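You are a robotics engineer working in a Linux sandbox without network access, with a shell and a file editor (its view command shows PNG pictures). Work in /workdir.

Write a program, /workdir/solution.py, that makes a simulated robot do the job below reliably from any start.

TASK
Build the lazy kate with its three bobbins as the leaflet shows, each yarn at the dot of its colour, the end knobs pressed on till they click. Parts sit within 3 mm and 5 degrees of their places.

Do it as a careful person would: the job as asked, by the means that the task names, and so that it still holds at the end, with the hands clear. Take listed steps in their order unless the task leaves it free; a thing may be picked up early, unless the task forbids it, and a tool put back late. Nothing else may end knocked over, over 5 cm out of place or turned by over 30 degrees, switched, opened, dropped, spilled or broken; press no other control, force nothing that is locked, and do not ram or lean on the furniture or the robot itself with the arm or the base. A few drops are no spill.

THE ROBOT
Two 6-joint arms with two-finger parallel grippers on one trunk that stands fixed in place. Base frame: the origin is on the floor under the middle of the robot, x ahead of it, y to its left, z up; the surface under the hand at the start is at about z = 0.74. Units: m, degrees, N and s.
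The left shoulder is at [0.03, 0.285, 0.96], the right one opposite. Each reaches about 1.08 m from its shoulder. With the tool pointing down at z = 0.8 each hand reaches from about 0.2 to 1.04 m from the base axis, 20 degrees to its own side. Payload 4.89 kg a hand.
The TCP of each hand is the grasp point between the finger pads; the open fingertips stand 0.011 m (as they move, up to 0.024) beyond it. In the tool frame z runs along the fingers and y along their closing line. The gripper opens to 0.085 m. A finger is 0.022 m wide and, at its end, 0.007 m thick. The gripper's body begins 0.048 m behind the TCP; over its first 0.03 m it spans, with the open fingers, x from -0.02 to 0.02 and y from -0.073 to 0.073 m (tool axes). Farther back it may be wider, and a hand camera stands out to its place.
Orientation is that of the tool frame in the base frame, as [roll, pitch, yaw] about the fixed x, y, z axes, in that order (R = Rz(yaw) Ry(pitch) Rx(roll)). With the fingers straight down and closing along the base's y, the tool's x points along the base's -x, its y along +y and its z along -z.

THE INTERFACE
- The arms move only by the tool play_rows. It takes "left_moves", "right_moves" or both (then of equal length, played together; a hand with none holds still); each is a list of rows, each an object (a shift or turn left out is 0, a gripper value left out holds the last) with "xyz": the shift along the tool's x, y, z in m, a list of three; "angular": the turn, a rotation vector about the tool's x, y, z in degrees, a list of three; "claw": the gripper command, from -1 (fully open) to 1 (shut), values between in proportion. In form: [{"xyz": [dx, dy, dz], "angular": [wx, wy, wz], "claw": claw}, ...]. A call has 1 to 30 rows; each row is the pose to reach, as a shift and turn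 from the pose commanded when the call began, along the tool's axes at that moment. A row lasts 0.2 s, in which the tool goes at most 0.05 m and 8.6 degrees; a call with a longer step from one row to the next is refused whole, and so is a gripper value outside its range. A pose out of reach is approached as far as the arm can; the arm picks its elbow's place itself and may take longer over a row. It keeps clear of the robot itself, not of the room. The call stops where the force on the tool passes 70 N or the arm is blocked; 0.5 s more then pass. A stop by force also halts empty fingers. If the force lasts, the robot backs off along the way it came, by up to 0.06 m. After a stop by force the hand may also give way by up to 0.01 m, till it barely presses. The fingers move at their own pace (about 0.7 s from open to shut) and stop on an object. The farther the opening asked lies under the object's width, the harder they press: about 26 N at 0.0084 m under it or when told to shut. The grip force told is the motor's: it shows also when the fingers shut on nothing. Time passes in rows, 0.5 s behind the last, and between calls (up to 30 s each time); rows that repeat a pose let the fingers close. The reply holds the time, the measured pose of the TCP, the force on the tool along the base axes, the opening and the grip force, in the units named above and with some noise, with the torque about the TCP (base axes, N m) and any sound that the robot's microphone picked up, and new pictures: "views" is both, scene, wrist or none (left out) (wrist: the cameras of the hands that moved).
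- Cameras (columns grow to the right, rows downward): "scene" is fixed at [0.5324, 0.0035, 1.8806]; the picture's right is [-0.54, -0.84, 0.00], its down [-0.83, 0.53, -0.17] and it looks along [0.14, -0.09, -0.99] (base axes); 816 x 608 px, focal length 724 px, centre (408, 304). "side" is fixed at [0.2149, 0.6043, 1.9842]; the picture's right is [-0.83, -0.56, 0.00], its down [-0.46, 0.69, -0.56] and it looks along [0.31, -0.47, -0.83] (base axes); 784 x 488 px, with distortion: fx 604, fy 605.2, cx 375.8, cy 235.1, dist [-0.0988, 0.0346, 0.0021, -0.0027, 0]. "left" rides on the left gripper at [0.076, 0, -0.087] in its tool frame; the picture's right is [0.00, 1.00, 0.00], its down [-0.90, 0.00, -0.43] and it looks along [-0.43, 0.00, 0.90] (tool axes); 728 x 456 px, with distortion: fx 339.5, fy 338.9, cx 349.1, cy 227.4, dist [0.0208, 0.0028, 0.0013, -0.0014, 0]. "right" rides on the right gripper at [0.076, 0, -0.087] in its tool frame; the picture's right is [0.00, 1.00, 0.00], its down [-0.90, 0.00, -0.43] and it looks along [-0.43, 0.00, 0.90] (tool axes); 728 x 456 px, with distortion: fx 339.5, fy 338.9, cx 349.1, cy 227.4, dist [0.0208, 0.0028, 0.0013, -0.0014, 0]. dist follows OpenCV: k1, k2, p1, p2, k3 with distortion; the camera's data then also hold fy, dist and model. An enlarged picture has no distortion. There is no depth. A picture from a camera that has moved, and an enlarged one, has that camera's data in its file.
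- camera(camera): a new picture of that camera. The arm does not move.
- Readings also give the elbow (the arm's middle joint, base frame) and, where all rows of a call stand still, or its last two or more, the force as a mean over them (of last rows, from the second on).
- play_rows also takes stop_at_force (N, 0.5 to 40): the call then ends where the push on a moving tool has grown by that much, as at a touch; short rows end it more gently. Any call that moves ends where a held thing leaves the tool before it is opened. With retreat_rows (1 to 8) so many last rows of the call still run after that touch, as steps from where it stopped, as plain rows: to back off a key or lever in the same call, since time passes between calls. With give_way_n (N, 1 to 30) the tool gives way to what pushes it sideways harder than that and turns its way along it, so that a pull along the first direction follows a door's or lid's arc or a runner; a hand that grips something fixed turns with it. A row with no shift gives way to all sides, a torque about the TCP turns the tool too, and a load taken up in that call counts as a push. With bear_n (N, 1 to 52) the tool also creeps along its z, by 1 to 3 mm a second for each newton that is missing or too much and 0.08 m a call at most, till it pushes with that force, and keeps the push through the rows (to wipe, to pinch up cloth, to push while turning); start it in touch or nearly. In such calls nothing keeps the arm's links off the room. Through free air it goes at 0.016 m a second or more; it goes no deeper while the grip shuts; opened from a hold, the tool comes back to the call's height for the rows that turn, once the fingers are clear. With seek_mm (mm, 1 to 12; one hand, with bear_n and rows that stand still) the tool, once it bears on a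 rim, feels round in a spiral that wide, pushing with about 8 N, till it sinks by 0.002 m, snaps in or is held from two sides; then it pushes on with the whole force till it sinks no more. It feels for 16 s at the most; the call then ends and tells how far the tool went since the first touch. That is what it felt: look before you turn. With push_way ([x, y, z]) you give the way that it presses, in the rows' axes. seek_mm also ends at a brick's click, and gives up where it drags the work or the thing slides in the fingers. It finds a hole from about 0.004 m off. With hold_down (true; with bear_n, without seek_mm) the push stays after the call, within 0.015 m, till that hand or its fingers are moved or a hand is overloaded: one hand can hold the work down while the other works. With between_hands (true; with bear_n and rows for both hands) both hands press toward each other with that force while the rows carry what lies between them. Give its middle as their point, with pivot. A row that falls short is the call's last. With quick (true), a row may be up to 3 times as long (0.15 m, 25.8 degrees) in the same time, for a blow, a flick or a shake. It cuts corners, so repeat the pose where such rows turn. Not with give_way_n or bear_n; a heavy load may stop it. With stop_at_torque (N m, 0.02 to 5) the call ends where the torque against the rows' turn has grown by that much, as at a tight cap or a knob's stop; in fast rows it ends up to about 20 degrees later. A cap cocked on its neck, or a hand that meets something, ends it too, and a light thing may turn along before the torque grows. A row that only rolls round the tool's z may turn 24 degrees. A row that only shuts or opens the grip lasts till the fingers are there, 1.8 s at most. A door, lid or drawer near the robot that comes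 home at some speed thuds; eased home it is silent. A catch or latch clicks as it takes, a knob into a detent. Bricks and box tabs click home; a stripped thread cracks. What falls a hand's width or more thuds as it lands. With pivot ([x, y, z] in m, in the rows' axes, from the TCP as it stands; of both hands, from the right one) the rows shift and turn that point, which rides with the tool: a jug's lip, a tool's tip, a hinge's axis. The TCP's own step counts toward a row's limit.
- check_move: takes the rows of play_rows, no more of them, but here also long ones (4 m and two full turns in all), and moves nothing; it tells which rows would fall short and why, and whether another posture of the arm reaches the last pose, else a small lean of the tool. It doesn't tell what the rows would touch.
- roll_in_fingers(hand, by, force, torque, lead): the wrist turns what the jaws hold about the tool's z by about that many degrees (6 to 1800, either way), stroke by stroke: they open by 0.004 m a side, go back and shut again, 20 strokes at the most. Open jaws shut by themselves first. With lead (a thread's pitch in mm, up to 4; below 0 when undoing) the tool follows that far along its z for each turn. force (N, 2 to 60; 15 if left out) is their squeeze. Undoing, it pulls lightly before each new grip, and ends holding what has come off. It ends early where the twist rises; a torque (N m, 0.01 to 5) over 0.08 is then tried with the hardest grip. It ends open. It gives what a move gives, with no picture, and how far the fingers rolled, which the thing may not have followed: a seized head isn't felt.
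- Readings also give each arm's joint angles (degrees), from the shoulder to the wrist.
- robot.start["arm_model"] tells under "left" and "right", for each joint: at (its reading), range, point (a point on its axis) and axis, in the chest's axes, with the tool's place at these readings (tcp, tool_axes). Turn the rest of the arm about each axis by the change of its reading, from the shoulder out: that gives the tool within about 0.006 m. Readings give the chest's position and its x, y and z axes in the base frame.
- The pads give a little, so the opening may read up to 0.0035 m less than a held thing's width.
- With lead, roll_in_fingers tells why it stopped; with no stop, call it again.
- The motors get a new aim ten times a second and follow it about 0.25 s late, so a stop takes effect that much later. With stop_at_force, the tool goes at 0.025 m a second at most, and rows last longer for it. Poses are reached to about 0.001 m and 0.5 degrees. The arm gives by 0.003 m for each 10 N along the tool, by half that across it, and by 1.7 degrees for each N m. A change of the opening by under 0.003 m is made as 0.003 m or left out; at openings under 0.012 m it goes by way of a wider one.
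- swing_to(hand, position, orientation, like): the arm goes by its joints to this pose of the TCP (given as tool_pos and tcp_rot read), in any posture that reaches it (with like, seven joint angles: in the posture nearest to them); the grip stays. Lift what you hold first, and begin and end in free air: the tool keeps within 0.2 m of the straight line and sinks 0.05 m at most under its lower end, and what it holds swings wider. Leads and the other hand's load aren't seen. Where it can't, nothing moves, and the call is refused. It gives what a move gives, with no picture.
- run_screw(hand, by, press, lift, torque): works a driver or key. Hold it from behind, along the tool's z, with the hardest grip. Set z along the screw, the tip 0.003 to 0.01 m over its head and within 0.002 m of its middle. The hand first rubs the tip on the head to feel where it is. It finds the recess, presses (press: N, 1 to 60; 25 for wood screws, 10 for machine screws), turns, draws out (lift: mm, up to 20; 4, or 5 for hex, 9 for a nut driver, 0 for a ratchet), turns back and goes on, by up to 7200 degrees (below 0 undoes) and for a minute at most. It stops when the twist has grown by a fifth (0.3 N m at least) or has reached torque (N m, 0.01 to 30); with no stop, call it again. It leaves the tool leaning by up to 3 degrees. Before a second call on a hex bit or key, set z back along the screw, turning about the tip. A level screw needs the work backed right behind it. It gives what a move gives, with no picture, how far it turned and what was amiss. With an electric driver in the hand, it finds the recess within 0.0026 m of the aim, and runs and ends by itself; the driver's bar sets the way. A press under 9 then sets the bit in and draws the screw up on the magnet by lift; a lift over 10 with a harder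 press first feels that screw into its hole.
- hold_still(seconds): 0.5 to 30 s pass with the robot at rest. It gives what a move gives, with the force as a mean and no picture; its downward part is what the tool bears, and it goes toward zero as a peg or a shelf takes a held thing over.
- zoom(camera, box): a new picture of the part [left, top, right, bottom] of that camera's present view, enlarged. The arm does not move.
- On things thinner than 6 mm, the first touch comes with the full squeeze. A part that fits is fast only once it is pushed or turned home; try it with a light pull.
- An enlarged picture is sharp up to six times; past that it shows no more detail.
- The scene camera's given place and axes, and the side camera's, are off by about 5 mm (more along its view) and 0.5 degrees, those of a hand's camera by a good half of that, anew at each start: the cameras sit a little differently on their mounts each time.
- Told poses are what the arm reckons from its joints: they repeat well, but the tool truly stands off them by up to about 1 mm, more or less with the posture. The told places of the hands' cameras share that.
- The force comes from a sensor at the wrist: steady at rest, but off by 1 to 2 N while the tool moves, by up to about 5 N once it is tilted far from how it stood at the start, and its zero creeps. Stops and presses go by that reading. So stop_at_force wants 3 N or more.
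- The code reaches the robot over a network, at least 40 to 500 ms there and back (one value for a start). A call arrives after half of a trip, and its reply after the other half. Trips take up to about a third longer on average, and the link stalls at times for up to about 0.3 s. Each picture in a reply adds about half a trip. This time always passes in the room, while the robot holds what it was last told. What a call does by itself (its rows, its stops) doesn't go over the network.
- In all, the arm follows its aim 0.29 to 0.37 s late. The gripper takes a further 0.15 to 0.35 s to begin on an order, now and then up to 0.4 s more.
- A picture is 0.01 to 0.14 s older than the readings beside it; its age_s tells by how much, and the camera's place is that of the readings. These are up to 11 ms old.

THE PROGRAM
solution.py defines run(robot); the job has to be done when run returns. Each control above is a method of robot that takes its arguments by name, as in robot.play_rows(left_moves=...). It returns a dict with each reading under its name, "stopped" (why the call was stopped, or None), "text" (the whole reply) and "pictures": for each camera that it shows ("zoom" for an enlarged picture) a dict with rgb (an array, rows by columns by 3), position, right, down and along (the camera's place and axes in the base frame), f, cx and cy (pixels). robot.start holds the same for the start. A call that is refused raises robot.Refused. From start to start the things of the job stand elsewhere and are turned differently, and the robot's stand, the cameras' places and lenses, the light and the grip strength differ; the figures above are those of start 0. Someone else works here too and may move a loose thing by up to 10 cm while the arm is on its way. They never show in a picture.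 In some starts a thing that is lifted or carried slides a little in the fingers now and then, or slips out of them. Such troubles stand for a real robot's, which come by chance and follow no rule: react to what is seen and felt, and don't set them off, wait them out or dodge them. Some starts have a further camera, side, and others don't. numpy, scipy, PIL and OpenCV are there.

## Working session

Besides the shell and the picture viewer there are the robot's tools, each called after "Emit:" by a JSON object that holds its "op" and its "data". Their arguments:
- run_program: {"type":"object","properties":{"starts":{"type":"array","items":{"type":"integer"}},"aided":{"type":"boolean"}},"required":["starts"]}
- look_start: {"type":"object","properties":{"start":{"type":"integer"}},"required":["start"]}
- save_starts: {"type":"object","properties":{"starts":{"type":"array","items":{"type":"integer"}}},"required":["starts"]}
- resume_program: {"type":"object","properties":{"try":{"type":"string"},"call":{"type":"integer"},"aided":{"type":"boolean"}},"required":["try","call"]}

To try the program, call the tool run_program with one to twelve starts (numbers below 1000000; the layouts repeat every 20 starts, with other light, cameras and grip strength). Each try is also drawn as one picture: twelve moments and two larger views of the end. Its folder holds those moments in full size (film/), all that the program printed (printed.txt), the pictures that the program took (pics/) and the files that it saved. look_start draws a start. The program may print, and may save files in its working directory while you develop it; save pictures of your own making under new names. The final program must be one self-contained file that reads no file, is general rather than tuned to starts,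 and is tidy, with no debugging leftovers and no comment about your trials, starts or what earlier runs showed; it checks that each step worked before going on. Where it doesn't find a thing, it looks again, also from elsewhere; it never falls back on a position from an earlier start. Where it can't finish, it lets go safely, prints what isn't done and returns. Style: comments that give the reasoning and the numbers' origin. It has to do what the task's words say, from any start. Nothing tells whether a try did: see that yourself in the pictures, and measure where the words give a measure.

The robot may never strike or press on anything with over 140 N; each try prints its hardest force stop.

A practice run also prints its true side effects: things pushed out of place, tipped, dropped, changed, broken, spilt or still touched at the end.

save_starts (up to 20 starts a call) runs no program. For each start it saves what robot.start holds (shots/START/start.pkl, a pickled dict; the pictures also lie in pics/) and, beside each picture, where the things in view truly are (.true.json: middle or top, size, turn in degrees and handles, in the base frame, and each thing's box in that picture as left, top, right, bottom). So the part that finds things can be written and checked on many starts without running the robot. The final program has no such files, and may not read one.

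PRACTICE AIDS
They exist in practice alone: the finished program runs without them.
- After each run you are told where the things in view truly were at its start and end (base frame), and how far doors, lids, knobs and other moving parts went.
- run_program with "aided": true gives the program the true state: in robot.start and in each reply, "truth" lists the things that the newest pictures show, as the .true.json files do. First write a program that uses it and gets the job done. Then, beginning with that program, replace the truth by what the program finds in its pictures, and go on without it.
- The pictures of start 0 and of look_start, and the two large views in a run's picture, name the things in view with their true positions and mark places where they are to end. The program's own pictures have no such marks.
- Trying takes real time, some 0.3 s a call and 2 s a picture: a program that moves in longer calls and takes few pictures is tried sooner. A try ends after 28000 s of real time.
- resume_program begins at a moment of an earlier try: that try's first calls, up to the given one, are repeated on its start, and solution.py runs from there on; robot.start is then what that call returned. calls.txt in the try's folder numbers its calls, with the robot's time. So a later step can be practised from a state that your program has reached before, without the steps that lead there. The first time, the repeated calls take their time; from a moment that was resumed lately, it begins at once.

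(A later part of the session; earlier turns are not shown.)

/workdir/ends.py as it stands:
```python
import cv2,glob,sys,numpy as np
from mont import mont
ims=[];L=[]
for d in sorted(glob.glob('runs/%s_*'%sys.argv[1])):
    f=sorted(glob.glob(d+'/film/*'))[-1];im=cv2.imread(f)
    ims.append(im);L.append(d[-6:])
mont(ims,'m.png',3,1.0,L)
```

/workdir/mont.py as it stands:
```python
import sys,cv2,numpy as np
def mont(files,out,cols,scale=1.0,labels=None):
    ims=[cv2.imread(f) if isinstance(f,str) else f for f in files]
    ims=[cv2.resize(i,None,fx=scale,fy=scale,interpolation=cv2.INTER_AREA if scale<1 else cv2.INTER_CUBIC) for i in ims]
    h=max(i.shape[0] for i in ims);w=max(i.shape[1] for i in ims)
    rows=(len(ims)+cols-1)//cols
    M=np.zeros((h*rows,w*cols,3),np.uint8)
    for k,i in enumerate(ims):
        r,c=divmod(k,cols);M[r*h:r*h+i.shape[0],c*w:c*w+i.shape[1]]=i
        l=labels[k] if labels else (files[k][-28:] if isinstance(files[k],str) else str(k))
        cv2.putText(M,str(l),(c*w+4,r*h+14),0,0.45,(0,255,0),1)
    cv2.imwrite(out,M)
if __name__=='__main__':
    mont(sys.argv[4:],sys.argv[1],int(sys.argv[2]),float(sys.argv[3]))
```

```bash
cd /workdir && cp sol_049_final.py solution.py && ls runs/051_start355/pics/*zoom.png && python mont.py m.png 3 0.6 runs/051_start355/pics/*zoom.png
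```

```text
runs/051_start355/pics/438_zoom.png
runs/051_start355/pics/439_zoom.png
runs/051_start355/pics/440_zoom.png
runs/051_start355/pics/442_zoom.png
runs/051_start355/pics/443_zoom.png
runs/051_start355/pics/444_zoom.png
```

```bash
cd /workdir && cmp solution.py sol_049_final.py && echo same
```

```text
same
```

Emit:
{"op": "run_program", "data": {"starts": [363,365,366,367,370,371,373,379,361,378,375,377]}}

```text
start 363: the program ran to its end; ended at 641 s after 377 calls; force stops 0; side effects: none; picture: runs/052_start363/film.png
truly, at the start (base frame, m): lazy kate base middle [0.645, 0.006, 0.756], turned -143.0 degrees; steel rod middle [0.563, 0.208, 0.822], turned -89.0 degrees; brake washer middle [0.577, 0.26, 0.772], turned -89.0 degrees; grooved whorl middle [0.577, -0.198, 0.759], turned -138.0 degrees; wound core middle [0.74, -0.302, 0.787], turned -147.0 degrees; bobbin flange middle [0.66, -0.228, 0.757], turned -90.0 degrees; steel rod middle [0.618, 0.209, 0.822], turned -89.0 degrees; brake washer middle [0.647, 0.261, 0.772], turned -89.0 degrees; grooved whorl middle [0.573, -0.315, 0.759], turned -90.0 degrees; wound core middle [0.842, -0.367, 0.775], turned 3.0 degrees; bobbin flange middle [0.66, -0.315, 0.757], turned -90.0 degrees; steel rod middle [0.673, 0.21, 0.822], turned -89.0 degrees; brake washer middle [0.717, 0.262, 0.772], turned -89.0 degrees; grooved whorl middle [0.551, -0.431, 0.759], turned -33.0 degrees; wound core middle [0.748, -0.198, 0.787], turned 52.0 degrees; bobbin flange middle [0.66, -0.402, 0.757], turned -90.0 degrees
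truly, at the end (base frame, m): lazy kate base middle [0.645, 0.006, 0.756], turned -143.0 degrees; steel rod middle [0.649, 0.001, 0.827], turned -89.0 degrees; brake washer middle [0.649, 0.001, 0.777], turned -86.0 degrees; grooved whorl middle [0.573, -0.055, 0.789], turned -136.0 degrees; wound core middle [0.725, 0.058, 0.831], turned -143.0 degrees; bobbin flange middle [0.649, 0.001, 0.871], turned -90.0 degrees; steel rod middle [0.573, -0.056, 0.827], turned -87.0 degrees; brake washer middle [0.573, -0.056, 0.777], turned -98.0 degrees; grooved whorl middle [0.725, 0.058, 0.789], turned -90.0 degrees; wound core middle [0.649, 0.001, 0.831], turned 3.0 degrees; bobbin flange middle [0.725, 0.058, 0.871], turned -90.0 degrees; steel rod middle [0.725, 0.058, 0.827], turned -78.0 degrees; brake washer middle [0.725, 0.058, 0.777], turned -88.0 degrees; grooved whorl middle [0.649, 0.001, 0.789], turned -34.0 degrees; wound core middle [0.573, -0.056, 0.831], turned 53.0 degrees; bobbin flange middle [0.573, -0.056, 0.871], turned -89.0 degrees
Setback: the whorl has left the fingers
The lazy kate is built.

start 365: the program ran to its end; ended at 567 s after 358 calls; force stops 0; side effects: none; picture: runs/052_start365/film.png
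truly, at the start (base frame, m): lazy kate base middle [0.66, 0.03, 0.756], turned -39.0 degrees; steel rod middle [0.625, 0.254, 0.822], turned -85.0 degrees; brake washer middle [0.635, 0.306, 0.772], turned -85.0 degrees; grooved whorl middle [0.616, -0.19, 0.759], turned -88.0 degrees; wound core middle [0.803, -0.33, 0.787], turned -53.0 degrees; bobbin flange middle [0.72, -0.174, 0.757], turned -3.0 degrees; steel rod middle [0.679, 0.259, 0.822], turned -85.0 degrees; brake washer middle [0.704, 0.313, 0.772], turned -85.0 degrees; grooved whorl middle [0.62, -0.277, 0.759], turned -88.0 degrees; wound core middle [0.891, -0.323, 0.775], turned 74.0 degrees; bobbin flange middle [0.707, -0.25, 0.757], turned -83.0 degrees; steel rod middle [0.734, 0.264, 0.822], turned -85.0 degrees; brake washer middle [0.774, 0.319, 0.772], turned -85.0 degrees; grooved whorl middle [0.624, -0.383, 0.759], turned 121.0 degrees; wound core middle [0.79, -0.183, 0.787], turned -88.0 degrees; bobbin flange middle [0.71, -0.36, 0.757], turned -88.0 degrees
truly, at the end (base frame, m): lazy kate base middle [0.66, 0.03, 0.756], turned -39.0 degrees; steel rod middle [0.737, -0.025, 0.827], turned -81.0 degrees; brake washer middle [0.664, 0.035, 0.777], turned -77.0 degrees; grooved whorl middle [0.737, -0.025, 0.789], turned -86.0 degrees; wound core middle [0.59, 0.095, 0.831], turned -52.0 degrees; bobbin flange middle [0.663, 0.035, 0.871], turned -22.0 degrees; steel rod middle [0.664, 0.035, 0.827], turned -84.0 degrees; brake washer middle [0.59, 0.095, 0.777], turned -79.0 degrees; grooved whorl middle [0.664, 0.035, 0.789], turned -17.0 degrees; wound core middle [0.663, 0.035, 0.831], turned 74.0 degrees; bobbin flange middle [0.737, -0.025, 0.871], turned -83.0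 degrees; steel rod middle [0.59, 0.095, 0.827], turned -85.0 degrees; brake washer middle [0.737, -0.025, 0.777], turned -81.0 degrees; grooved whorl middle [0.59, 0.095, 0.789], turned 123.0 degrees; wound core middle [0.737, -0.025, 0.831], turned -87.0 degrees; bobbin flange middle [0.59, 0.094, 0.871], turned -88.0 degrees
The lazy kate is built.

start 366: the program ran to its end; ended at 660 s after 401 calls; force stops 0; side effects: none; picture: runs/052_start366/film.png
truly, at the start (base frame, m): lazy kate base middle [0.742, -0.006, 0.756], turned -10.0 degrees; steel rod middle [0.668, 0.227, 0.822], turned -75.0 degrees; brake washer middle [0.669, 0.28, 0.772], turned -75.0 degrees; grooved whorl middle [0.674, -0.202, 0.759], turned -93.0 degrees; wound core middle [0.879, -0.351, 0.787], turned -76.0 degrees; bobbin flange middle [0.761, -0.222, 0.757], turned -93.0 degrees; steel rod middle [0.721, 0.241, 0.822], turned -75.0 degrees; brake washer middle [0.737, 0.298, 0.772], turned -75.0 degrees; grooved whorl middle [0.669, -0.289, 0.759], turned -93.0 degrees; wound core middle [0.94, -0.417, 0.76], turned 91.0 degrees; bobbin flange middle [0.756, -0.293, 0.757], turned -93.0 degrees; steel rod middle [0.774, 0.255, 0.822], turned -75.0 degrees; brake washer middle [0.805, 0.316, 0.772], turned -75.0 degrees; grooved whorl middle [0.632, -0.378, 0.759], turned -24.0 degrees; wound core middle [0.847, -0.211, 0.787], turned -93.0 degrees; bobbin flange middle [0.795, -0.417, 0.757], turned -26.0 degrees
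truly, at the end (base frame, m): lazy kate base middle [0.742, -0.006, 0.756], turned -10.0 degrees; steel rod middle [0.743, 0.0, 0.827], turned -75.0 degrees; brake washer middle [0.743, 0.0, 0.777], turned -66.0 degrees; grooved whorl middle [0.837, -0.016, 0.789], turned -109.0 degrees; wound core middle [0.65, 0.017, 0.831], turned -76.0 degrees; bobbin flange middle [0.65, 0.017, 0.871], turned -134.0 degrees; steel rod middle [0.837, -0.016, 0.827], turned -75.0 degrees; brake washer middle [0.837, -0.016, 0.777], turned -67.0 degrees; grooved whorl middle [0.743, 0.0, 0.789], turned -96.0 degrees; wound core middle [0.743, 0.0, 0.831], turned -104.0 degrees; bobbin flange middle [0.743, 0.0, 0.871], turned -92.0 degrees; steel rod middle [0.65, 0.017, 0.827], turned -75.0 degrees; brake washer middle [0.65, 0.017, 0.777], turned -67.0 degrees; grooved whorl middle [0.65, 0.017, 0.789], turned -20.0 degrees; wound core middle [0.837, -0.016, 0.831], turned -102.0 degrees; bobbin flange middle [0.837, -0.016, 0.871], turned -25.0 degrees
The lazy kate is built.

start 367: the program ran to its end; ended at 653 s after 354 calls; force stops 0; side effects: none; picture: runs/052_start367/film.png
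truly, at the start (base frame, m): lazy kate base middle [0.628, -0.019, 0.756], turned 5.0 degrees; steel rod middle [0.525, 0.217, 0.822], turned -97.0 degrees; brake washer middle [0.546, 0.266, 0.772], turned -97.0 degrees; grooved whorl middle [0.578, -0.192, 0.759], turned -16.0 degrees; wound core middle [0.747, -0.315, 0.787], turned -90.0 degrees; bobbin flange middle [0.66, -0.228, 0.757], turned -90.0 degrees; steel rod middle [0.579, 0.21, 0.822], turned -97.0 degrees; brake washer middle [0.615, 0.257, 0.772], turned -97.0 degrees; grooved whorl middle [0.57, -0.281, 0.759], turned -27.0 degrees; wound core middle [0.821, -0.399, 0.775], turned 17.0 degrees; bobbin flange middle [0.672, -0.328, 0.757], turned -134.0 degrees; steel rod middle [0.634, 0.203, 0.822], turned -97.0 degrees; brake washer middle [0.685, 0.248, 0.772], turned -97.0 degrees; grooved whorl middle [0.535, -0.396, 0.759], turned -119.0 degrees; wound core middle [0.728, -0.232, 0.787], turned -5.0 degrees; bobbin flange middle [0.664, -0.434, 0.757], turned 47.0 degrees
truly, at the end (base frame, m): lazy kate base middle [0.628, -0.019, 0.756], turned 5.0 degrees; steel rod middle [0.723, -0.005, 0.827], turned -97.0 degrees; brake washer middle [0.533, -0.021, 0.777], turned -107.0 degrees; grooved whorl middle [0.533, -0.021, 0.789], turned -12.0 degrees; wound core middle [0.533, -0.02, 0.831], turned -90.0 degrees; bobbin flange middle [0.629, -0.012, 0.871], turned -89.0 degrees; steel rod middle [0.533, -0.02, 0.827], turned -97.0 degrees; brake washer middle [0.628, -0.013, 0.777], turned -101.0 degrees; grooved whorl middle [0.628, -0.013, 0.789], turned -26.0 degrees; wound core middle [0.628, -0.013, 0.831], turned 17.0 degrees; bobbin flange middle [0.534, -0.021, 0.871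], turned -134.0 degrees; steel rod middle [0.628, -0.013, 0.827], turned -97.0 degrees; brake washer middle [0.723, -0.005, 0.777], turned -109.0 degrees; grooved whorl middle [0.723, -0.005, 0.789], turned -118.0 degrees; wound core middle [0.723, -0.005, 0.831], turned -5.0 degrees; bobbin flange middle [0.723, -0.005, 0.871], turned 47.0 degrees
The lazy kate is built.

start 370: the program ran to its end; ended at 676 s after 356 calls; force stops 0; side effects: none; picture: runs/052_start370/film.png
truly, at the start (base frame, m): lazy kate base middle [0.683, 0.108, 0.756], turned 155.0 degrees; steel rod middle [0.623, 0.298, 0.822], turned -79.0 degrees; brake washer middle [0.627, 0.35, 0.772], turned -79.0 degrees; grooved whorl middle [0.614, -0.137, 0.759], turned 134.0 degrees; wound core middle [0.797, -0.265, 0.787], turned -90.0 degrees; bobbin flange middle [0.71, -0.178, 0.757], turned -90.0 degrees; steel rod middle [0.677, 0.308, 0.822], turned -79.0 degrees; brake washer middle [0.696, 0.364, 0.772], turned -79.0 degrees; grooved whorl middle [0.623, -0.265, 0.759], turned -90.0 degrees; wound core middle [0.822, -0.374, 0.787], turned -128.0 degrees; bobbin flange middle [0.71, -0.265, 0.757], turned -90.0 degrees; steel rod middle [0.731, 0.319, 0.822], turned -79.0 degrees; brake washer middle [0.765, 0.378, 0.772], turned -79.0 degrees; grooved whorl middle [0.595, -0.346, 0.759], turned -29.0 degrees; wound core middle [0.797, -0.15, 0.787], turned -15.0 degrees; bobbin flange middle [0.71, -0.352, 0.757], turned -90.0 degrees
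truly, at the end (base frame, m): lazy kate base middle [0.683, 0.108, 0.756], turned 155.0 degrees; steel rod middle [0.594, 0.142, 0.827], turned -79.0 degrees; brake washer middle [0.767, 0.062, 0.777], turned -70.0 degrees; grooved whorl middle [0.681, 0.102, 0.789], turned 140.0 degrees; wound core middle [0.767, 0.062, 0.831], turned -93.0 degrees; bobbin flange middle [0.767, 0.062, 0.871], turned -150.0 degrees; steel rod middle [0.767, 0.062, 0.827], turned -80.0 degrees; brake washer middle [0.594, 0.143, 0.777], turned -70.0 degrees; grooved whorl middle [0.767, 0.062, 0.789], turned -150.0 degrees; wound core middle [0.681, 0.103, 0.831], turned -128.0 degrees; bobbin flange middle [0.595, 0.142, 0.871], turned -90.0 degrees; steel rod middle [0.681, 0.103, 0.827], turned -79.0 degrees; brake washer middle [0.681, 0.102, 0.777], turned -76.0 degrees; grooved whorl middle [0.595, 0.142, 0.789], turned -28.0 degrees; wound core middle [0.594, 0.142, 0.831], turned -14.0 degrees; bobbin flange middle [0.681, 0.103, 0.871], turned -90.0 degrees
The lazy kate is built.

start 371: the program ran to its end; ended at 719 s after 381 calls; force stops 0; side effects: none; picture: runs/052_start371/film.png
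truly, at the start (base frame, m): lazy kate base middle [0.706, -0.095, 0.756], turned -85.0 degrees; steel rod middle [0.647, 0.152, 0.822], turned -93.0 degrees; brake washer middle [0.665, 0.202, 0.772], turned -93.0 degrees; grooved whorl middle [0.623, -0.328, 0.759], turned -90.0 degrees; wound core middle [0.797, -0.415, 0.787], turned -90.0 degrees; bobbin flange middle [0.71, -0.328, 0.757], turned -90.0 degrees; steel rod middle [0.702, 0.149, 0.822], turned -93.0 degrees; brake washer middle [0.735, 0.198, 0.772], turned -93.0 degrees; grooved whorl middle [0.623, -0.415, 0.759], turned -90.0 degrees; wound core middle [0.887, -0.478, 0.775], turned 32.0 degrees; bobbin flange middle [0.71, -0.415, 0.757], turned -90.0 degrees; steel rod middle [0.757, 0.146, 0.822], turned -93.0 degrees; brake washer middle [0.805, 0.194, 0.772], turned -93.0 degrees; grooved whorl middle [0.623, -0.502, 0.759], turned -90.0 degrees; wound core middle [0.785, -0.355, 0.787], turned 79.0 degrees; bobbin flange middle [0.71, -0.502, 0.757], turned -90.0 degrees
truly, at the end (base frame, m): lazy kate base middle [0.706, -0.095, 0.756], turned -85.0 degrees; steel rod middle [0.712, -0.094, 0.827], turned -98.0 degrees; brake washer middle [0.713, -0.094, 0.777], turned -82.0 degrees; grooved whorl middle [0.703, 0.001, 0.789], turned -89.0 degrees; wound core middle [0.703, 0.0, 0.831], turned -60.0 degrees; bobbin flange middle [0.703, 0.0, 0.871], turned -90.0 degrees; steel rod middle [0.721, -0.189, 0.827], turned -94.0 degrees; brake washer middle [0.721, -0.188, 0.777], turned -126.0 degrees; grooved whorl middle [0.713, -0.094, 0.789], turned -62.0 degrees; wound core middle [0.712, -0.094, 0.831], turned 32.0 degrees; bobbin flange middle [0.712, -0.094, 0.871],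 turned -90.0 degrees; steel rod middle [0.703, 0.001, 0.827], turned -94.0 degrees; brake washer middle [0.703, 0.001, 0.777], turned -103.0 degrees; grooved whorl middle [0.721, -0.188, 0.789], turned -85.0 degrees; wound core middle [0.721, -0.188, 0.831], turned 79.0 degrees; bobbin flange middle [0.721, -0.188, 0.871], turned -90.0 degrees
Setback: the whorl has left the fingers
Setback: the whorl is not where it was
The lazy kate is built.

start 373: the program ran to its end; ended at 642 s after 399 calls; force stops 0; side effects: none; picture: runs/052_start373/film.png
truly, at the start (base frame, m): lazy kate base middle [0.625, -0.088, 0.756], turned -175.0 degrees; steel rod middle [0.596, 0.156, 0.822], turned -84.0 degrees; brake washer middle [0.605, 0.208, 0.772], turned -84.0 degrees; grooved whorl middle [0.581, -0.254, 0.759], turned 13.0 degrees; wound core middle [0.747, -0.365, 0.787], turned -90.0 degrees; bobbin flange middle [0.66, -0.278, 0.757], turned -90.0 degrees; steel rod middle [0.651, 0.162, 0.822], turned -84.0 degrees; brake washer middle [0.675, 0.216, 0.772], turned -84.0 degrees; grooved whorl middle [0.573, -0.365, 0.759], turned -90.0 degrees; wound core middle [0.831, -0.472, 0.775], turned 11.0 degrees; bobbin flange middle [0.66, -0.365, 0.757], turned -90.0 degrees; steel rod middle [0.705, 0.168, 0.822], turned -84.0 degrees; brake washer middle [0.745, 0.223, 0.772], turned -84.0 degrees; grooved whorl middle [0.551, -0.461, 0.759], turned -145.0 degrees; wound core middle [0.756, -0.164, 0.761], turned -178.0 degrees; bobbin flange middle [0.66, -0.452, 0.757], turned -90.0 degrees
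truly, at the end (base frame, m): lazy kate base middle [0.625, -0.088, 0.756], turned -175.0 degrees; steel rod middle [0.531, -0.101, 0.827], turned -83.0 degrees; brake washer middle [0.721, -0.086, 0.777], turned -71.0 degrees; grooved whorl middle [0.626, -0.094, 0.789], turned 16.0 degrees; wound core middle [0.721, -0.086, 0.831], turned -97.0 degrees; bobbin flange middle [0.721, -0.086, 0.871], turned -81.0 degrees; steel rod middle [0.72, -0.086, 0.827], turned -83.0 degrees; brake washer middle [0.626, -0.094, 0.777], turned -82.0 degrees; grooved whorl middle [0.72, -0.086, 0.789], turned -136.0 degrees; wound core middle [0.626, -0.093, 0.831], turned 11.0 degrees; bobbin flange middle [0.626, -0.094, 0.871], turned -90.0 degrees; steel rod middle [0.626, -0.094, 0.827], turned -84.0 degrees; brake washer middle [0.531, -0.101, 0.777], turned -80.0 degrees; grooved whorl middle [0.531, -0.101, 0.789], turned -140.0 degrees; wound core middle [0.531, -0.101, 0.831], turned -156.0 degrees; bobbin flange middle [0.531, -0.102, 0.871], turned -90.0 degrees
Setback: the whorl is not where it was
Setback: the whorl has left the fingers
The lazy kate is built.

start 379: the program ran to its end; ended at 940 s after 439 calls; force stops 0; side effects: none; picture: runs/052_start379/film.png
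truly, at the start (base frame, m): lazy kate base middle [0.657, -0.083, 0.756], turned -39.0 degrees; steel rod middle [0.601, 0.147, 0.822], turned -88.0 degrees; brake washer middle [0.614, 0.199, 0.772], turned -88.0 degrees; grooved whorl middle [0.573, -0.278, 0.759], turned -90.0 degrees; wound core middle [0.747, -0.365, 0.787], turned -90.0 degrees; bobbin flange middle [0.676, -0.285, 0.757], turned -163.0 degrees; steel rod middle [0.656, 0.15, 0.822], turned -88.0 degrees; brake washer middle [0.684, 0.202, 0.772], turned -88.0 degrees; grooved whorl middle [0.573, -0.365, 0.759], turned -90.0 degrees; wound core middle [0.781, -0.484, 0.787], turned 138.0 degrees; bobbin flange middle [0.66, -0.365, 0.757], turned -90.0 degrees; steel rod middle [0.711, 0.152, 0.822], turned -88.0 degrees; brake washer middle [0.754, 0.205, 0.772], turned -88.0 degrees; grooved whorl middle [0.523, -0.466, 0.757], turned 144.0 degrees; wound core middle [0.747, -0.278, 0.787], turned -90.0 degrees; bobbin flange middle [0.66, -0.452, 0.757], turned -90.0 degrees
truly, at the end (base frame, m): lazy kate base middle [0.657, -0.083, 0.756], turned -39.0 degrees; steel rod middle [0.587, -0.018, 0.827], turned -147.0 degrees; brake washer middle [0.661, -0.078, 0.777], turned -88.0 degrees; grooved whorl middle [0.661, -0.078, 0.789], turned -90.0 degrees; wound core middle [0.587, -0.018, 0.831], turned -90.0 degrees; bobbin flange middle [0.734, -0.138, 0.871], turned -165.0 degrees; steel rod middle [0.66, -0.078, 0.827], turned -87.0 degrees; brake washer middle [0.587, -0.018, 0.777], turned -91.0 degrees; grooved whorl middle [0.587, -0.018, 0.789], turned -90.0 degrees; wound core middle [0.66, -0.078, 0.831], turned 138.0 degrees; bobbin flange middle [0.66, -0.078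, 0.871], turned -96.0 degrees; steel rod middle [0.734, -0.138, 0.827], turned -87.0 degrees; brake washer middle [0.734, -0.138, 0.777], turned -87.0 degrees; grooved whorl middle [0.734, -0.138, 0.789], turned 138.0 degrees; wound core middle [0.734, -0.138, 0.831], turned -90.0 degrees; bobbin flange middle [0.587, -0.018, 0.871], turned -90.0 degrees
Setback: the rod is not seen in its place
Setback: the whorl has left the fingers
Setback: the flange is not where it was
The lazy kate is built.

start 361: the program ran to its end; ended at 631 s after 399 calls; force stops 0; side effects: none; picture: runs/052_start361/film.png
truly, at the start (base frame, m): lazy kate base middle [0.636, 0.096, 0.756], turned -157.0 degrees; steel rod middle [0.588, 0.288, 0.822], turned -74.0 degrees; brake washer middle [0.589, 0.341, 0.772], turned -74.0 degrees; grooved whorl middle [0.573, -0.178, 0.759], turned -90.0 degrees; wound core middle [0.742, -0.245, 0.787], turned 14.0 degrees; bobbin flange middle [0.656, -0.148, 0.757], turned -81.0 degrees; steel rod middle [0.641, 0.302, 0.822], turned -74.0 degrees; brake washer middle [0.656, 0.36, 0.772], turned -74.0 degrees; grooved whorl middle [0.573, -0.265, 0.759], turned -90.0 degrees; wound core middle [0.847, -0.326, 0.761], turned 94.0 degrees; bobbin flange middle [0.66, -0.265, 0.757], turned -90.0 degrees; steel rod middle [0.694, 0.317, 0.822], turned -74.0 degrees; brake washer middle [0.724, 0.378, 0.772], turned -74.0 degrees; grooved whorl middle [0.551, -0.341, 0.759], turned -19.0 degrees; wound core middle [0.747, -0.178, 0.787], turned -90.0 degrees; bobbin flange middle [0.66, -0.352, 0.757], turned -90.0 degrees
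truly, at the end (base frame, m): lazy kate base middle [0.636, 0.096, 0.756], turned -157.0 degrees; steel rod middle [0.639, 0.091, 0.827], turned -75.0 degrees; brake washer middle [0.551, 0.053, 0.777], turned -67.0 degrees; grooved whorl middle [0.727, 0.128, 0.789], turned -149.0 degrees; wound core middle [0.726, 0.128, 0.831], turned -6.0 degrees; bobbin flange middle [0.727, 0.128, 0.871], turned -141.0 degrees; steel rod middle [0.552, 0.053, 0.827], turned -75.0 degrees; brake washer middle [0.726, 0.128, 0.777], turned -64.0 degrees; grooved whorl middle [0.639, 0.091, 0.789], turned -103.0 degrees; wound core middle [0.639, 0.091, 0.831], turned 134.0 degrees; bobbin flange middle [0.639, 0.091, 0.871], turned -90.0 degrees; steel rod middle [0.726, 0.128, 0.827], turned -74.0 degrees; brake washer middle [0.639, 0.091, 0.777], turned -67.0 degrees; grooved whorl middle [0.551, 0.053, 0.789], turned -10.0 degrees; wound core middle [0.551, 0.053, 0.831], turned -89.0 degrees; bobbin flange middle [0.552, 0.053, 0.871], turned -89.0 degrees
The lazy kate is built.

start 378: the program ran to its end; ended at 801 s after 446 calls; force stops 0; side effects: none; picture: runs/052_start378/film.png
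truly, at the start (base frame, m): lazy kate base middle [0.654, -0.068, 0.756], turned -174.0 degrees; steel rod middle [0.541, 0.307, 0.822], turned -116.0 degrees; brake washer middle [0.577, 0.346, 0.772], turned -116.0 degrees; grooved whorl middle [0.573, -0.226, 0.759], turned -90.0 degrees; wound core middle [0.747, -0.313, 0.787], turned -90.0 degrees; bobbin flange middle [0.66, -0.226, 0.757], turned -90.0 degrees; steel rod middle [0.59, 0.282, 0.822], turned -116.0 degrees; brake washer middle [0.639, 0.315, 0.772], turned -116.0 degrees; grooved whorl middle [0.573, -0.313, 0.759], turned -90.0 degrees; wound core middle [0.854, -0.377, 0.76], turned -86.0 degrees; bobbin flange middle [0.66, -0.313, 0.757], turned -90.0 degrees; steel rod middle [0.639, 0.258, 0.822], turned -116.0 degrees; brake washer middle [0.702, 0.284, 0.772], turned -116.0 degrees; grooved whorl middle [0.581, -0.423, 0.759], turned -176.0 degrees; wound core middle [0.747, -0.226, 0.787], turned -90.0 degrees; bobbin flange middle [0.661, -0.4, 0.757], turned -90.0 degrees
truly, at the end (base frame, m): lazy kate base middle [0.654, -0.068, 0.756], turned -174.0 degrees; steel rod middle [0.56, -0.083, 0.827], turned -117.0 degrees; brake washer middle [0.655, -0.075, 0.777], turned -108.0 degrees; grooved whorl middle [0.56, -0.083, 0.789], turned -101.0 degrees; wound core middle [0.749, -0.066, 0.831], turned -90.0 degrees; bobbin flange middle [0.75, -0.066, 0.871], turned -90.0 degrees; steel rod middle [0.749, -0.065, 0.827], turned -118.0 degrees; brake washer middle [0.56, -0.083, 0.777], turned -98.0 degrees; grooved whorl middle [0.749, -0.065, 0.789], turned -90.0 degrees; wound core middle [0.655, -0.074, 0.831], turned -15.0 degrees; bobbin flange middle [0.655,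 -0.075, 0.871], turned -90.0 degrees; steel rod middle [0.655, -0.074, 0.827], turned -116.0 degrees; brake washer middle [0.75, -0.065, 0.777], turned -84.0 degrees; grooved whorl middle [0.655, -0.074, 0.789], turned -173.0 degrees; wound core middle [0.56, -0.084, 0.831], turned -90.0 degrees; bobbin flange middle [0.56, -0.084, 0.871], turned -90.0 degrees
Setback: the whorl is not where it was
Setback: the yellow core has left the fingers
Setback: the yellow core had to be drawn into the open
Setback: the yellow core had to be drawn into the open
The lazy kate is built.

start 375: the program ran to its end; ended at 619 s after 365 calls; force stops 0; side effects: none; picture: runs/052_start375/film.png
truly, at the start (base frame, m): lazy kate base middle [0.713, -0.066, 0.756], turned -39.0 degrees; steel rod middle [0.678, 0.147, 0.822], turned -84.0 degrees; brake washer middle [0.688, 0.2, 0.772], turned -84.0 degrees; grooved whorl middle [0.671, -0.291, 0.759], turned -87.0 degrees; wound core middle [0.871, -0.398, 0.787], turned 88.0 degrees; bobbin flange middle [0.772, -0.253, 0.757], turned -179.0 degrees; steel rod middle [0.733, 0.153, 0.822], turned -84.0 degrees; brake washer middle [0.757, 0.207, 0.772], turned -84.0 degrees; grooved whorl middle [0.676, -0.378, 0.759], turned -87.0 degrees; wound core middle [0.923, -0.464, 0.775], turned -149.0 degrees; bobbin flange middle [0.792, -0.372, 0.757], turned -31.0 degrees; steel rod middle [0.788, 0.159, 0.822], turned -84.0 degrees; brake washer middle [0.827, 0.215, 0.772], turned -84.0 degrees; grooved whorl middle [0.68, -0.465, 0.759], turned -87.0 degrees; wound core middle [0.845, -0.283, 0.787], turned -87.0 degrees; bobbin flange middle [0.767, -0.461, 0.757], turned -87.0 degrees
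truly, at the end (base frame, m): lazy kate base middle [0.713, -0.066, 0.756], turned -39.0 degrees; steel rod middle [0.79, -0.121, 0.827], turned -84.0 degrees; brake washer middle [0.643, -0.001, 0.777], turned -79.0 degrees; grooved whorl middle [0.79, -0.121, 0.789], turned -84.0 degrees; wound core middle [0.643, -0.001, 0.831], turned 88.0 degrees; bobbin flange middle [0.79, -0.121, 0.871], turned -179.0 degrees; steel rod middle [0.717, -0.061, 0.827], turned -83.0 degrees; brake washer middle [0.79, -0.121, 0.777], turned 6.0 degrees; grooved whorl middle [0.717, -0.061, 0.789], turned -86.0 degrees; wound core middle [0.717, -0.061, 0.831], turned -149.0 degrees; bobbin flange middle [0.643, -0.001, 0.871], turned -32.0 degrees; steel rod middle [0.643, -0.001, 0.827], turned -83.0 degrees; brake washer middle [0.717, -0.061, 0.777], turned -75.0 degrees; grooved whorl middle [0.643, -0.001, 0.789], turned -86.0 degrees; wound core middle [0.79, -0.121, 0.831], turned -87.0 degrees; bobbin flange middle [0.717, -0.061, 0.871], turned -87.0 degrees
The lazy kate is built.

start 377: the program ran to its end; ended at 571 s after 358 calls; force stops 0; side effects: none; picture: runs/052_start377/film.png
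truly, at the start (base frame, m): lazy kate base middle [0.756, 0.019, 0.756], turned 162.0 degrees; steel rod middle [0.645, 0.284, 0.822], turned -109.0 degrees; brake washer middle [0.675, 0.328, 0.772], turned -109.0 degrees; grooved whorl middle [0.669, -0.136, 0.759], turned -4.0 degrees; wound core middle [0.847, -0.288, 0.787], turned -33.0 degrees; bobbin flange middle [0.76, -0.178, 0.757], turned -90.0 degrees; steel rod middle [0.697, 0.267, 0.822], turned -109.0 degrees; brake washer middle [0.742, 0.306, 0.772], turned -109.0 degrees; grooved whorl middle [0.673, -0.265, 0.759], turned -90.0 degrees; wound core middle [0.946, -0.34, 0.775], turned -139.0 degrees; bobbin flange middle [0.76, -0.265, 0.757], turned -90.0 degrees; steel rod middle [0.749, 0.249, 0.822], turned -109.0 degrees; brake washer middle [0.808, 0.283, 0.772], turned -109.0 degrees; grooved whorl middle [0.661, -0.345, 0.759], turned -117.0 degrees; wound core middle [0.847, -0.178, 0.787], turned -90.0 degrees; bobbin flange middle [0.76, -0.352, 0.757], turned -90.0 degrees
truly, at the end (base frame, m): lazy kate base middle [0.756, 0.019, 0.756], turned 162.0 degrees; steel rod middle [0.664, 0.044, 0.827], turned -106.0 degrees; brake washer middle [0.844, -0.017, 0.777], turned -114.0 degrees; grooved whorl middle [0.664, 0.043, 0.789], turned 21.0 degrees; wound core middle [0.844, -0.017, 0.831], turned -33.0 degrees; bobbin flange middle [0.844, -0.017, 0.871], turned -90.0 degrees; steel rod middle [0.844, -0.017, 0.827], turned -108.0 degrees; brake washer middle [0.754, 0.013, 0.777], turned -126.0 degrees; grooved whorl middle [0.844, -0.017, 0.789], turned 171.0 degrees; wound core middle [0.754, 0.013, 0.831], turned -138.0 degrees; bobbin flange middle [0.754, 0.013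, 0.871], turned -90.0 degrees; steel rod middle [0.754, 0.013, 0.827], turned -108.0 degrees; brake washer middle [0.664, 0.044, 0.777], turned -100.0 degrees; grooved whorl middle [0.754, 0.013, 0.789], turned -115.0 degrees; wound core middle [0.664, 0.044, 0.831], turned -90.0 degrees; bobbin flange middle [0.664, 0.044, 0.871], turned -90.0 degrees
The lazy kate is built.
```

```bash
cd /workdir && cmp solution.py sol_049_final.py && echo same && python ends.py 052; grep -n "" runs/052_start379/calls.txt | sed -n 14,110p | awk '{printf "%s %s %s; ", $1,$2,$4} END{print ""}'; ls runs/052_start379/pics/*.png | sed 's/.*\///' | head -70 | tr '\n' ' '
```

```text
same
14:14 34.6 play_rows; 15:15 39.2 play_rows; 16:16 39.7 zoom; 17:17 43.2 play_rows; 18:18 43.8 zoom; 19:19 47.7 play_rows; 20:20 48.2 zoom; 21:21 52.1 play_rows; 22:22 52.5 zoom; 23:23 56.3 play_rows; 24:24 56.8 zoom; 25:25 61.9 play_rows; 26:26 62.4 camera; 27:27 65.6 check_move; 28:28 69.2 play_rows; 29:29 69.7 zoom; 30:30 70.7 check_move; 31:31 72.6 play_rows; 32:32 76.3 play_rows; 33:33 78.4 play_rows; 34:34 82.6 play_rows; 35:35 83.0 zoom; 36:36 83.8 zoom; 37:37 86.0 play_rows; 38:38 88.5 play_rows; 39:39 90.5 play_rows; 40:40 92.1 play_rows; 41:41 92.7 zoom; 42:42 94.5 play_rows; 43:43 95.0 zoom; 44:44 98.8 play_rows; 45:45 99.3 zoom; 46:46 100.0 zoom; 47:47 102.2 play_rows; 48:48 103.6 play_rows; 49:49 105.2 play_rows; 50:50 106.7 play_rows; 51:51 108.2 play_rows; 52:52 112.8 play_rows; 53:53 115.8 play_rows; 54:54 116.2 zoom; 55:55 119.0 play_rows; 56:56 119.5 zoom; 57:57 122.6 play_rows; 58:58 123.1 zoom; 59:59 127.8 play_rows; 60:60 128.3 zoom; 61:61 132.9 play_rows; 62:62 133.4 camera; 63:63 140.1 play_rows; 64:64 140.6 zoom; 65:65 143.8 play_rows; 66:66 144.3 zoom; 67:67 148.8 play_rows; 68:68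 149.4 check_move; 69:69 153.1 play_rows; 70:70 154.8 play_rows; 71:71 155.3 zoom; 72:72 157.7 play_rows; 73:73 158.1 zoom; 74:74 158.9 check_move; 75:75 161.6 play_rows; 76:76 163.5 play_rows; 77:77 165.4 play_rows; 78:78 170.2 play_rows; 79:79 174.1 play_rows; 80:80 175.7 play_rows; 81:81 179.2 play_rows; 82:82 181.3 play_rows; 83:83 184.0 play_rows; 84:84 188.0 play_rows; 85:85 192.5 play_rows; 86:86 192.9 zoom; 87:87 193.6 zoom; 88:88 195.8 play_rows; 89:89 197.3 play_rows; 90:90 198.8 play_rows; 91:91 200.4 play_rows; 92:92 204.8 play_rows; 93:93 207.7 play_rows; 94:94 208.3 zoom; 95:95 213.3 play_rows; 96:96 214.0 check_move; 97:97 217.7 play_rows; 98:98 218.2 zoom; 99:99 219.2 check_move; 100:100 221.1 play_rows; 101:101 224.9 play_rows; 102:102 226.9 play_rows; 103:103 231.4 play_rows; 104:104 231.8 zoom; 105:105 232.5 zoom; 106:106 234.7 play_rows; 107:107 236.2 play_rows; 108:108 237.8 play_rows; 109:109 242.5 play_rows; 110:110 245.5 play_rows; 
000_left.png 000_right.png 000_scene.png 000_side.png 004_scene.png 006_zoom.png 009_zoom.png 012_zoom.png 014_zoom.png 017_zoom.png 021_zoom.png 023_zoom.png 026_zoom.png 028_zoom.png 031_zoom.png 034_scene.png 038_zoom.png 046_zoom.png 047_zoom.png 053_zoom.png 056_zoom.png 058_zoom.png 059_zoom.png 070_zoom.png 073_zoom.png 075_zoom.png 078_zoom.png 080_scene.png 082_zoom.png 085_zoom.png 091_zoom.png 094_zoom.png 110_zoom.png 111_zoom.png 119_zoom.png 124_zoom.png 131_zoom.png 132_zoom.png 139_zoom.png 143_zoom.png 150_zoom.png 151_zoom.png 156_zoom.png 161_zoom.png 164_zoom.png 169_zoom.png 170_zoom.png 175_zoom.png 178_zoom.png 181_zoom.png 187_zoom.png 188_zoom.png 193_zoom.png 196_zoom.png 199_zoom.png 205_zoom.png 206_zoom.png 211_zoom.png 216_zoom.png 219_zoom.png 224_zoom.png 225_zoom.png 230_zoom.png 233_zoom.png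 236_zoom.png 242_zoom.png 243_zoom.png 248_zoom.png 252_zoom.png 255_zoom.png 
```

View /workdir/m.png

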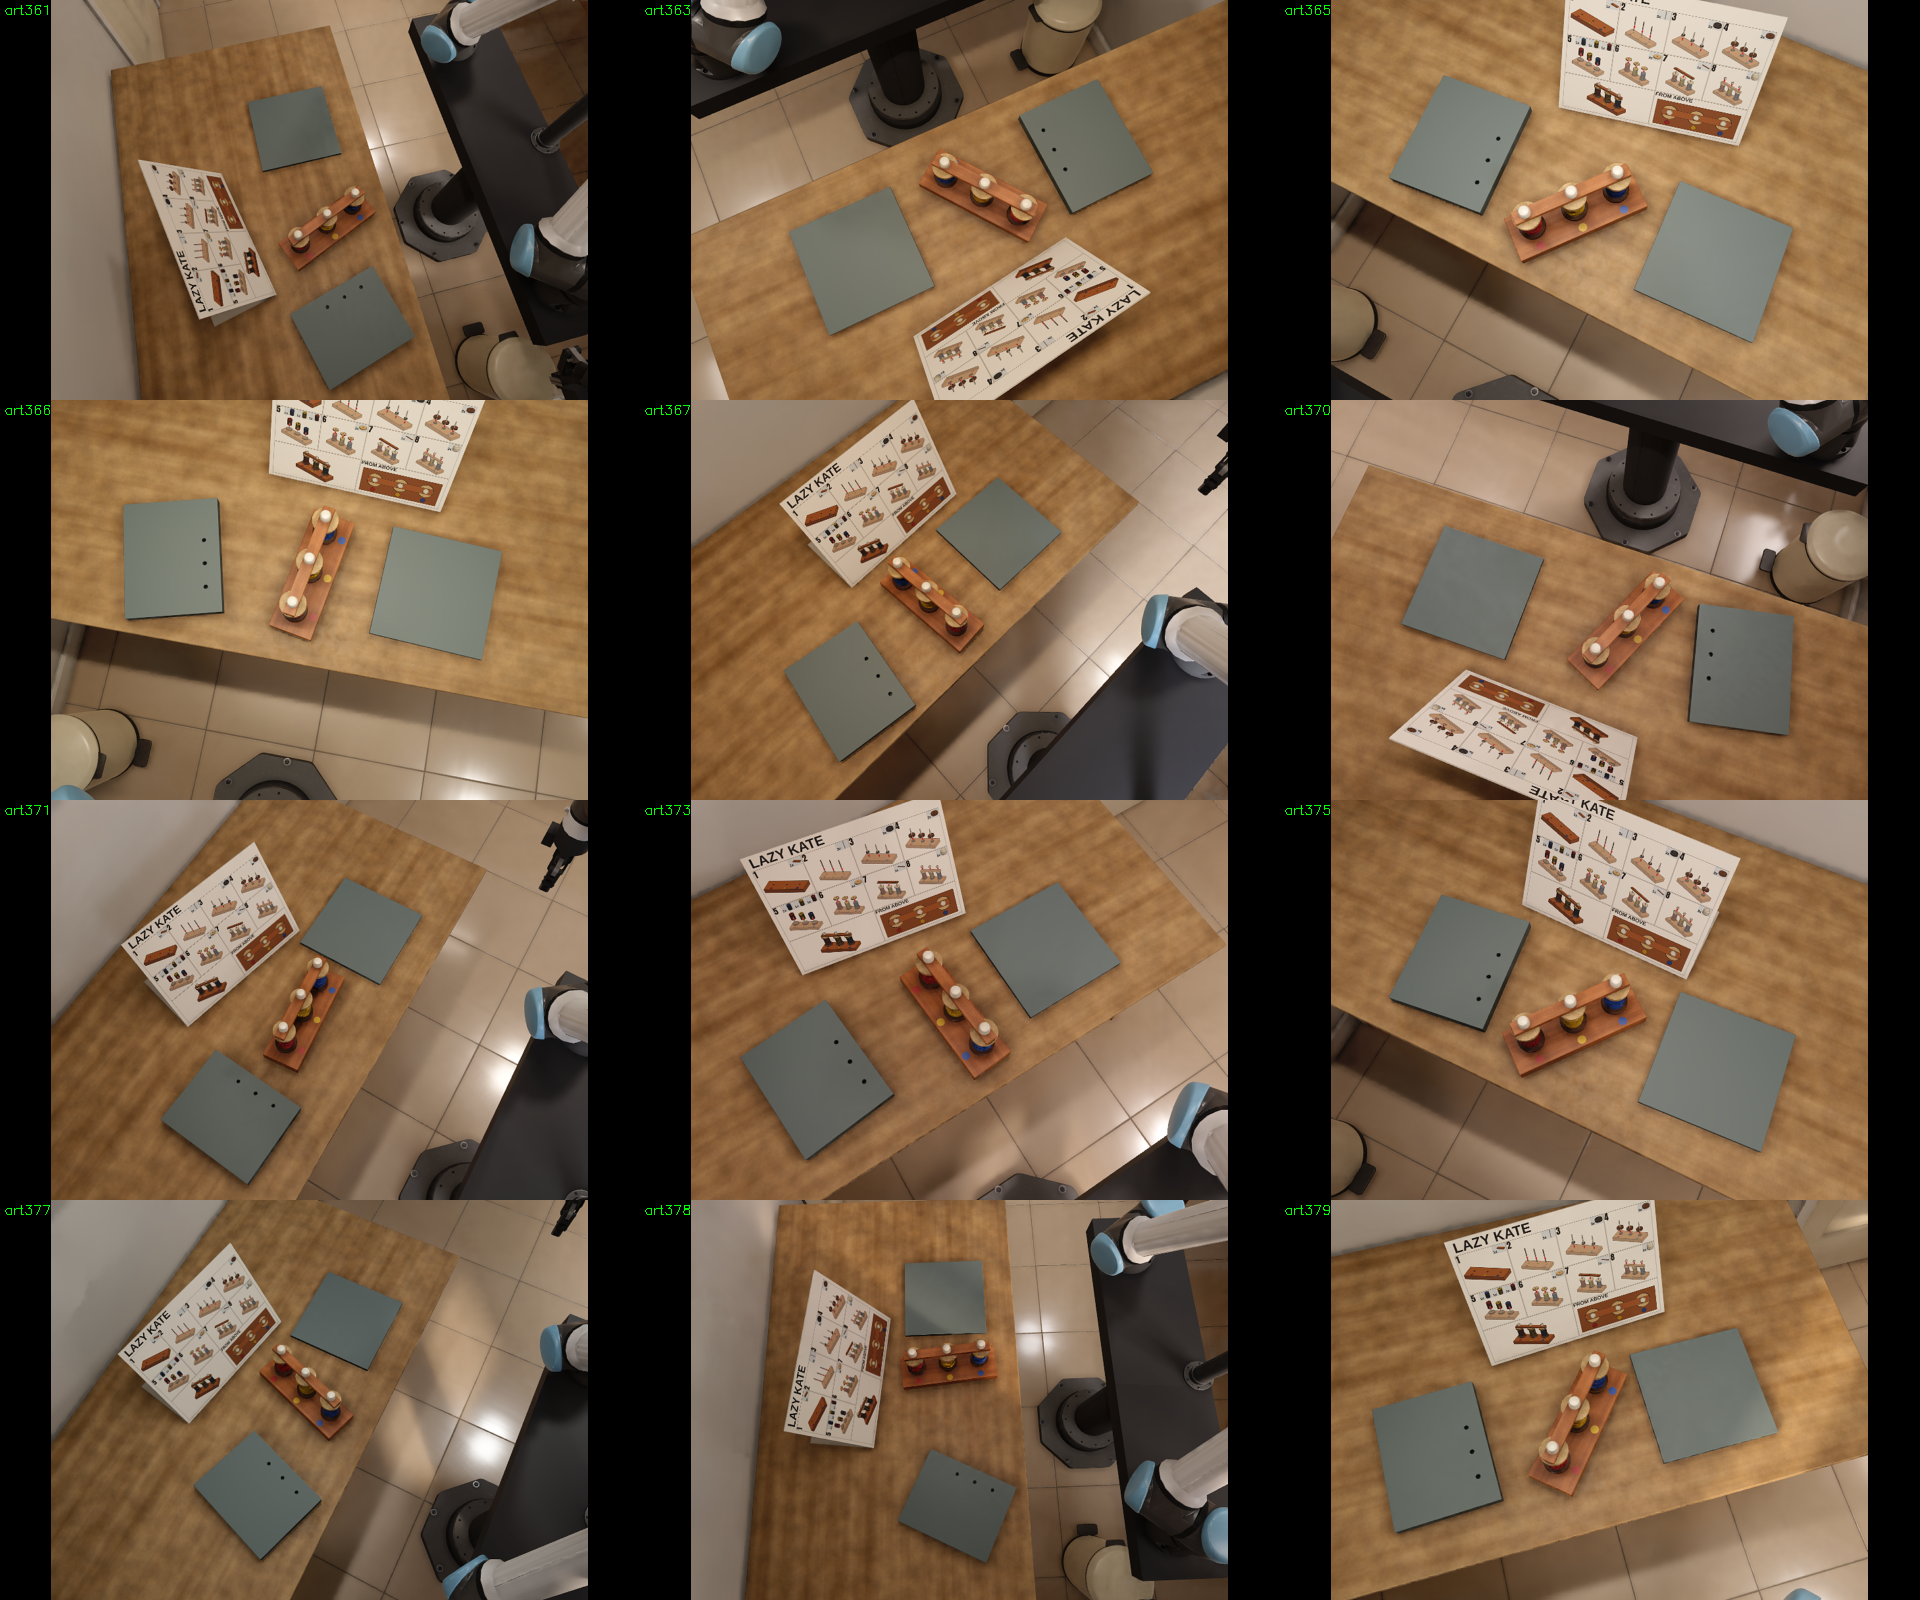

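```bash
cd /workdir && P=runs/052_start379/pics; python mont.py m.png 3 0.7 $P/046_zoom.png $P/047_zoom.png $P/053_zoom.png $P/056_zoom.png $P/058_zoom.png $P/059_zoom.png $P/070_zoom.png $P/073_zoom.png $P/080_scene.png
```

```text
(no output)
```

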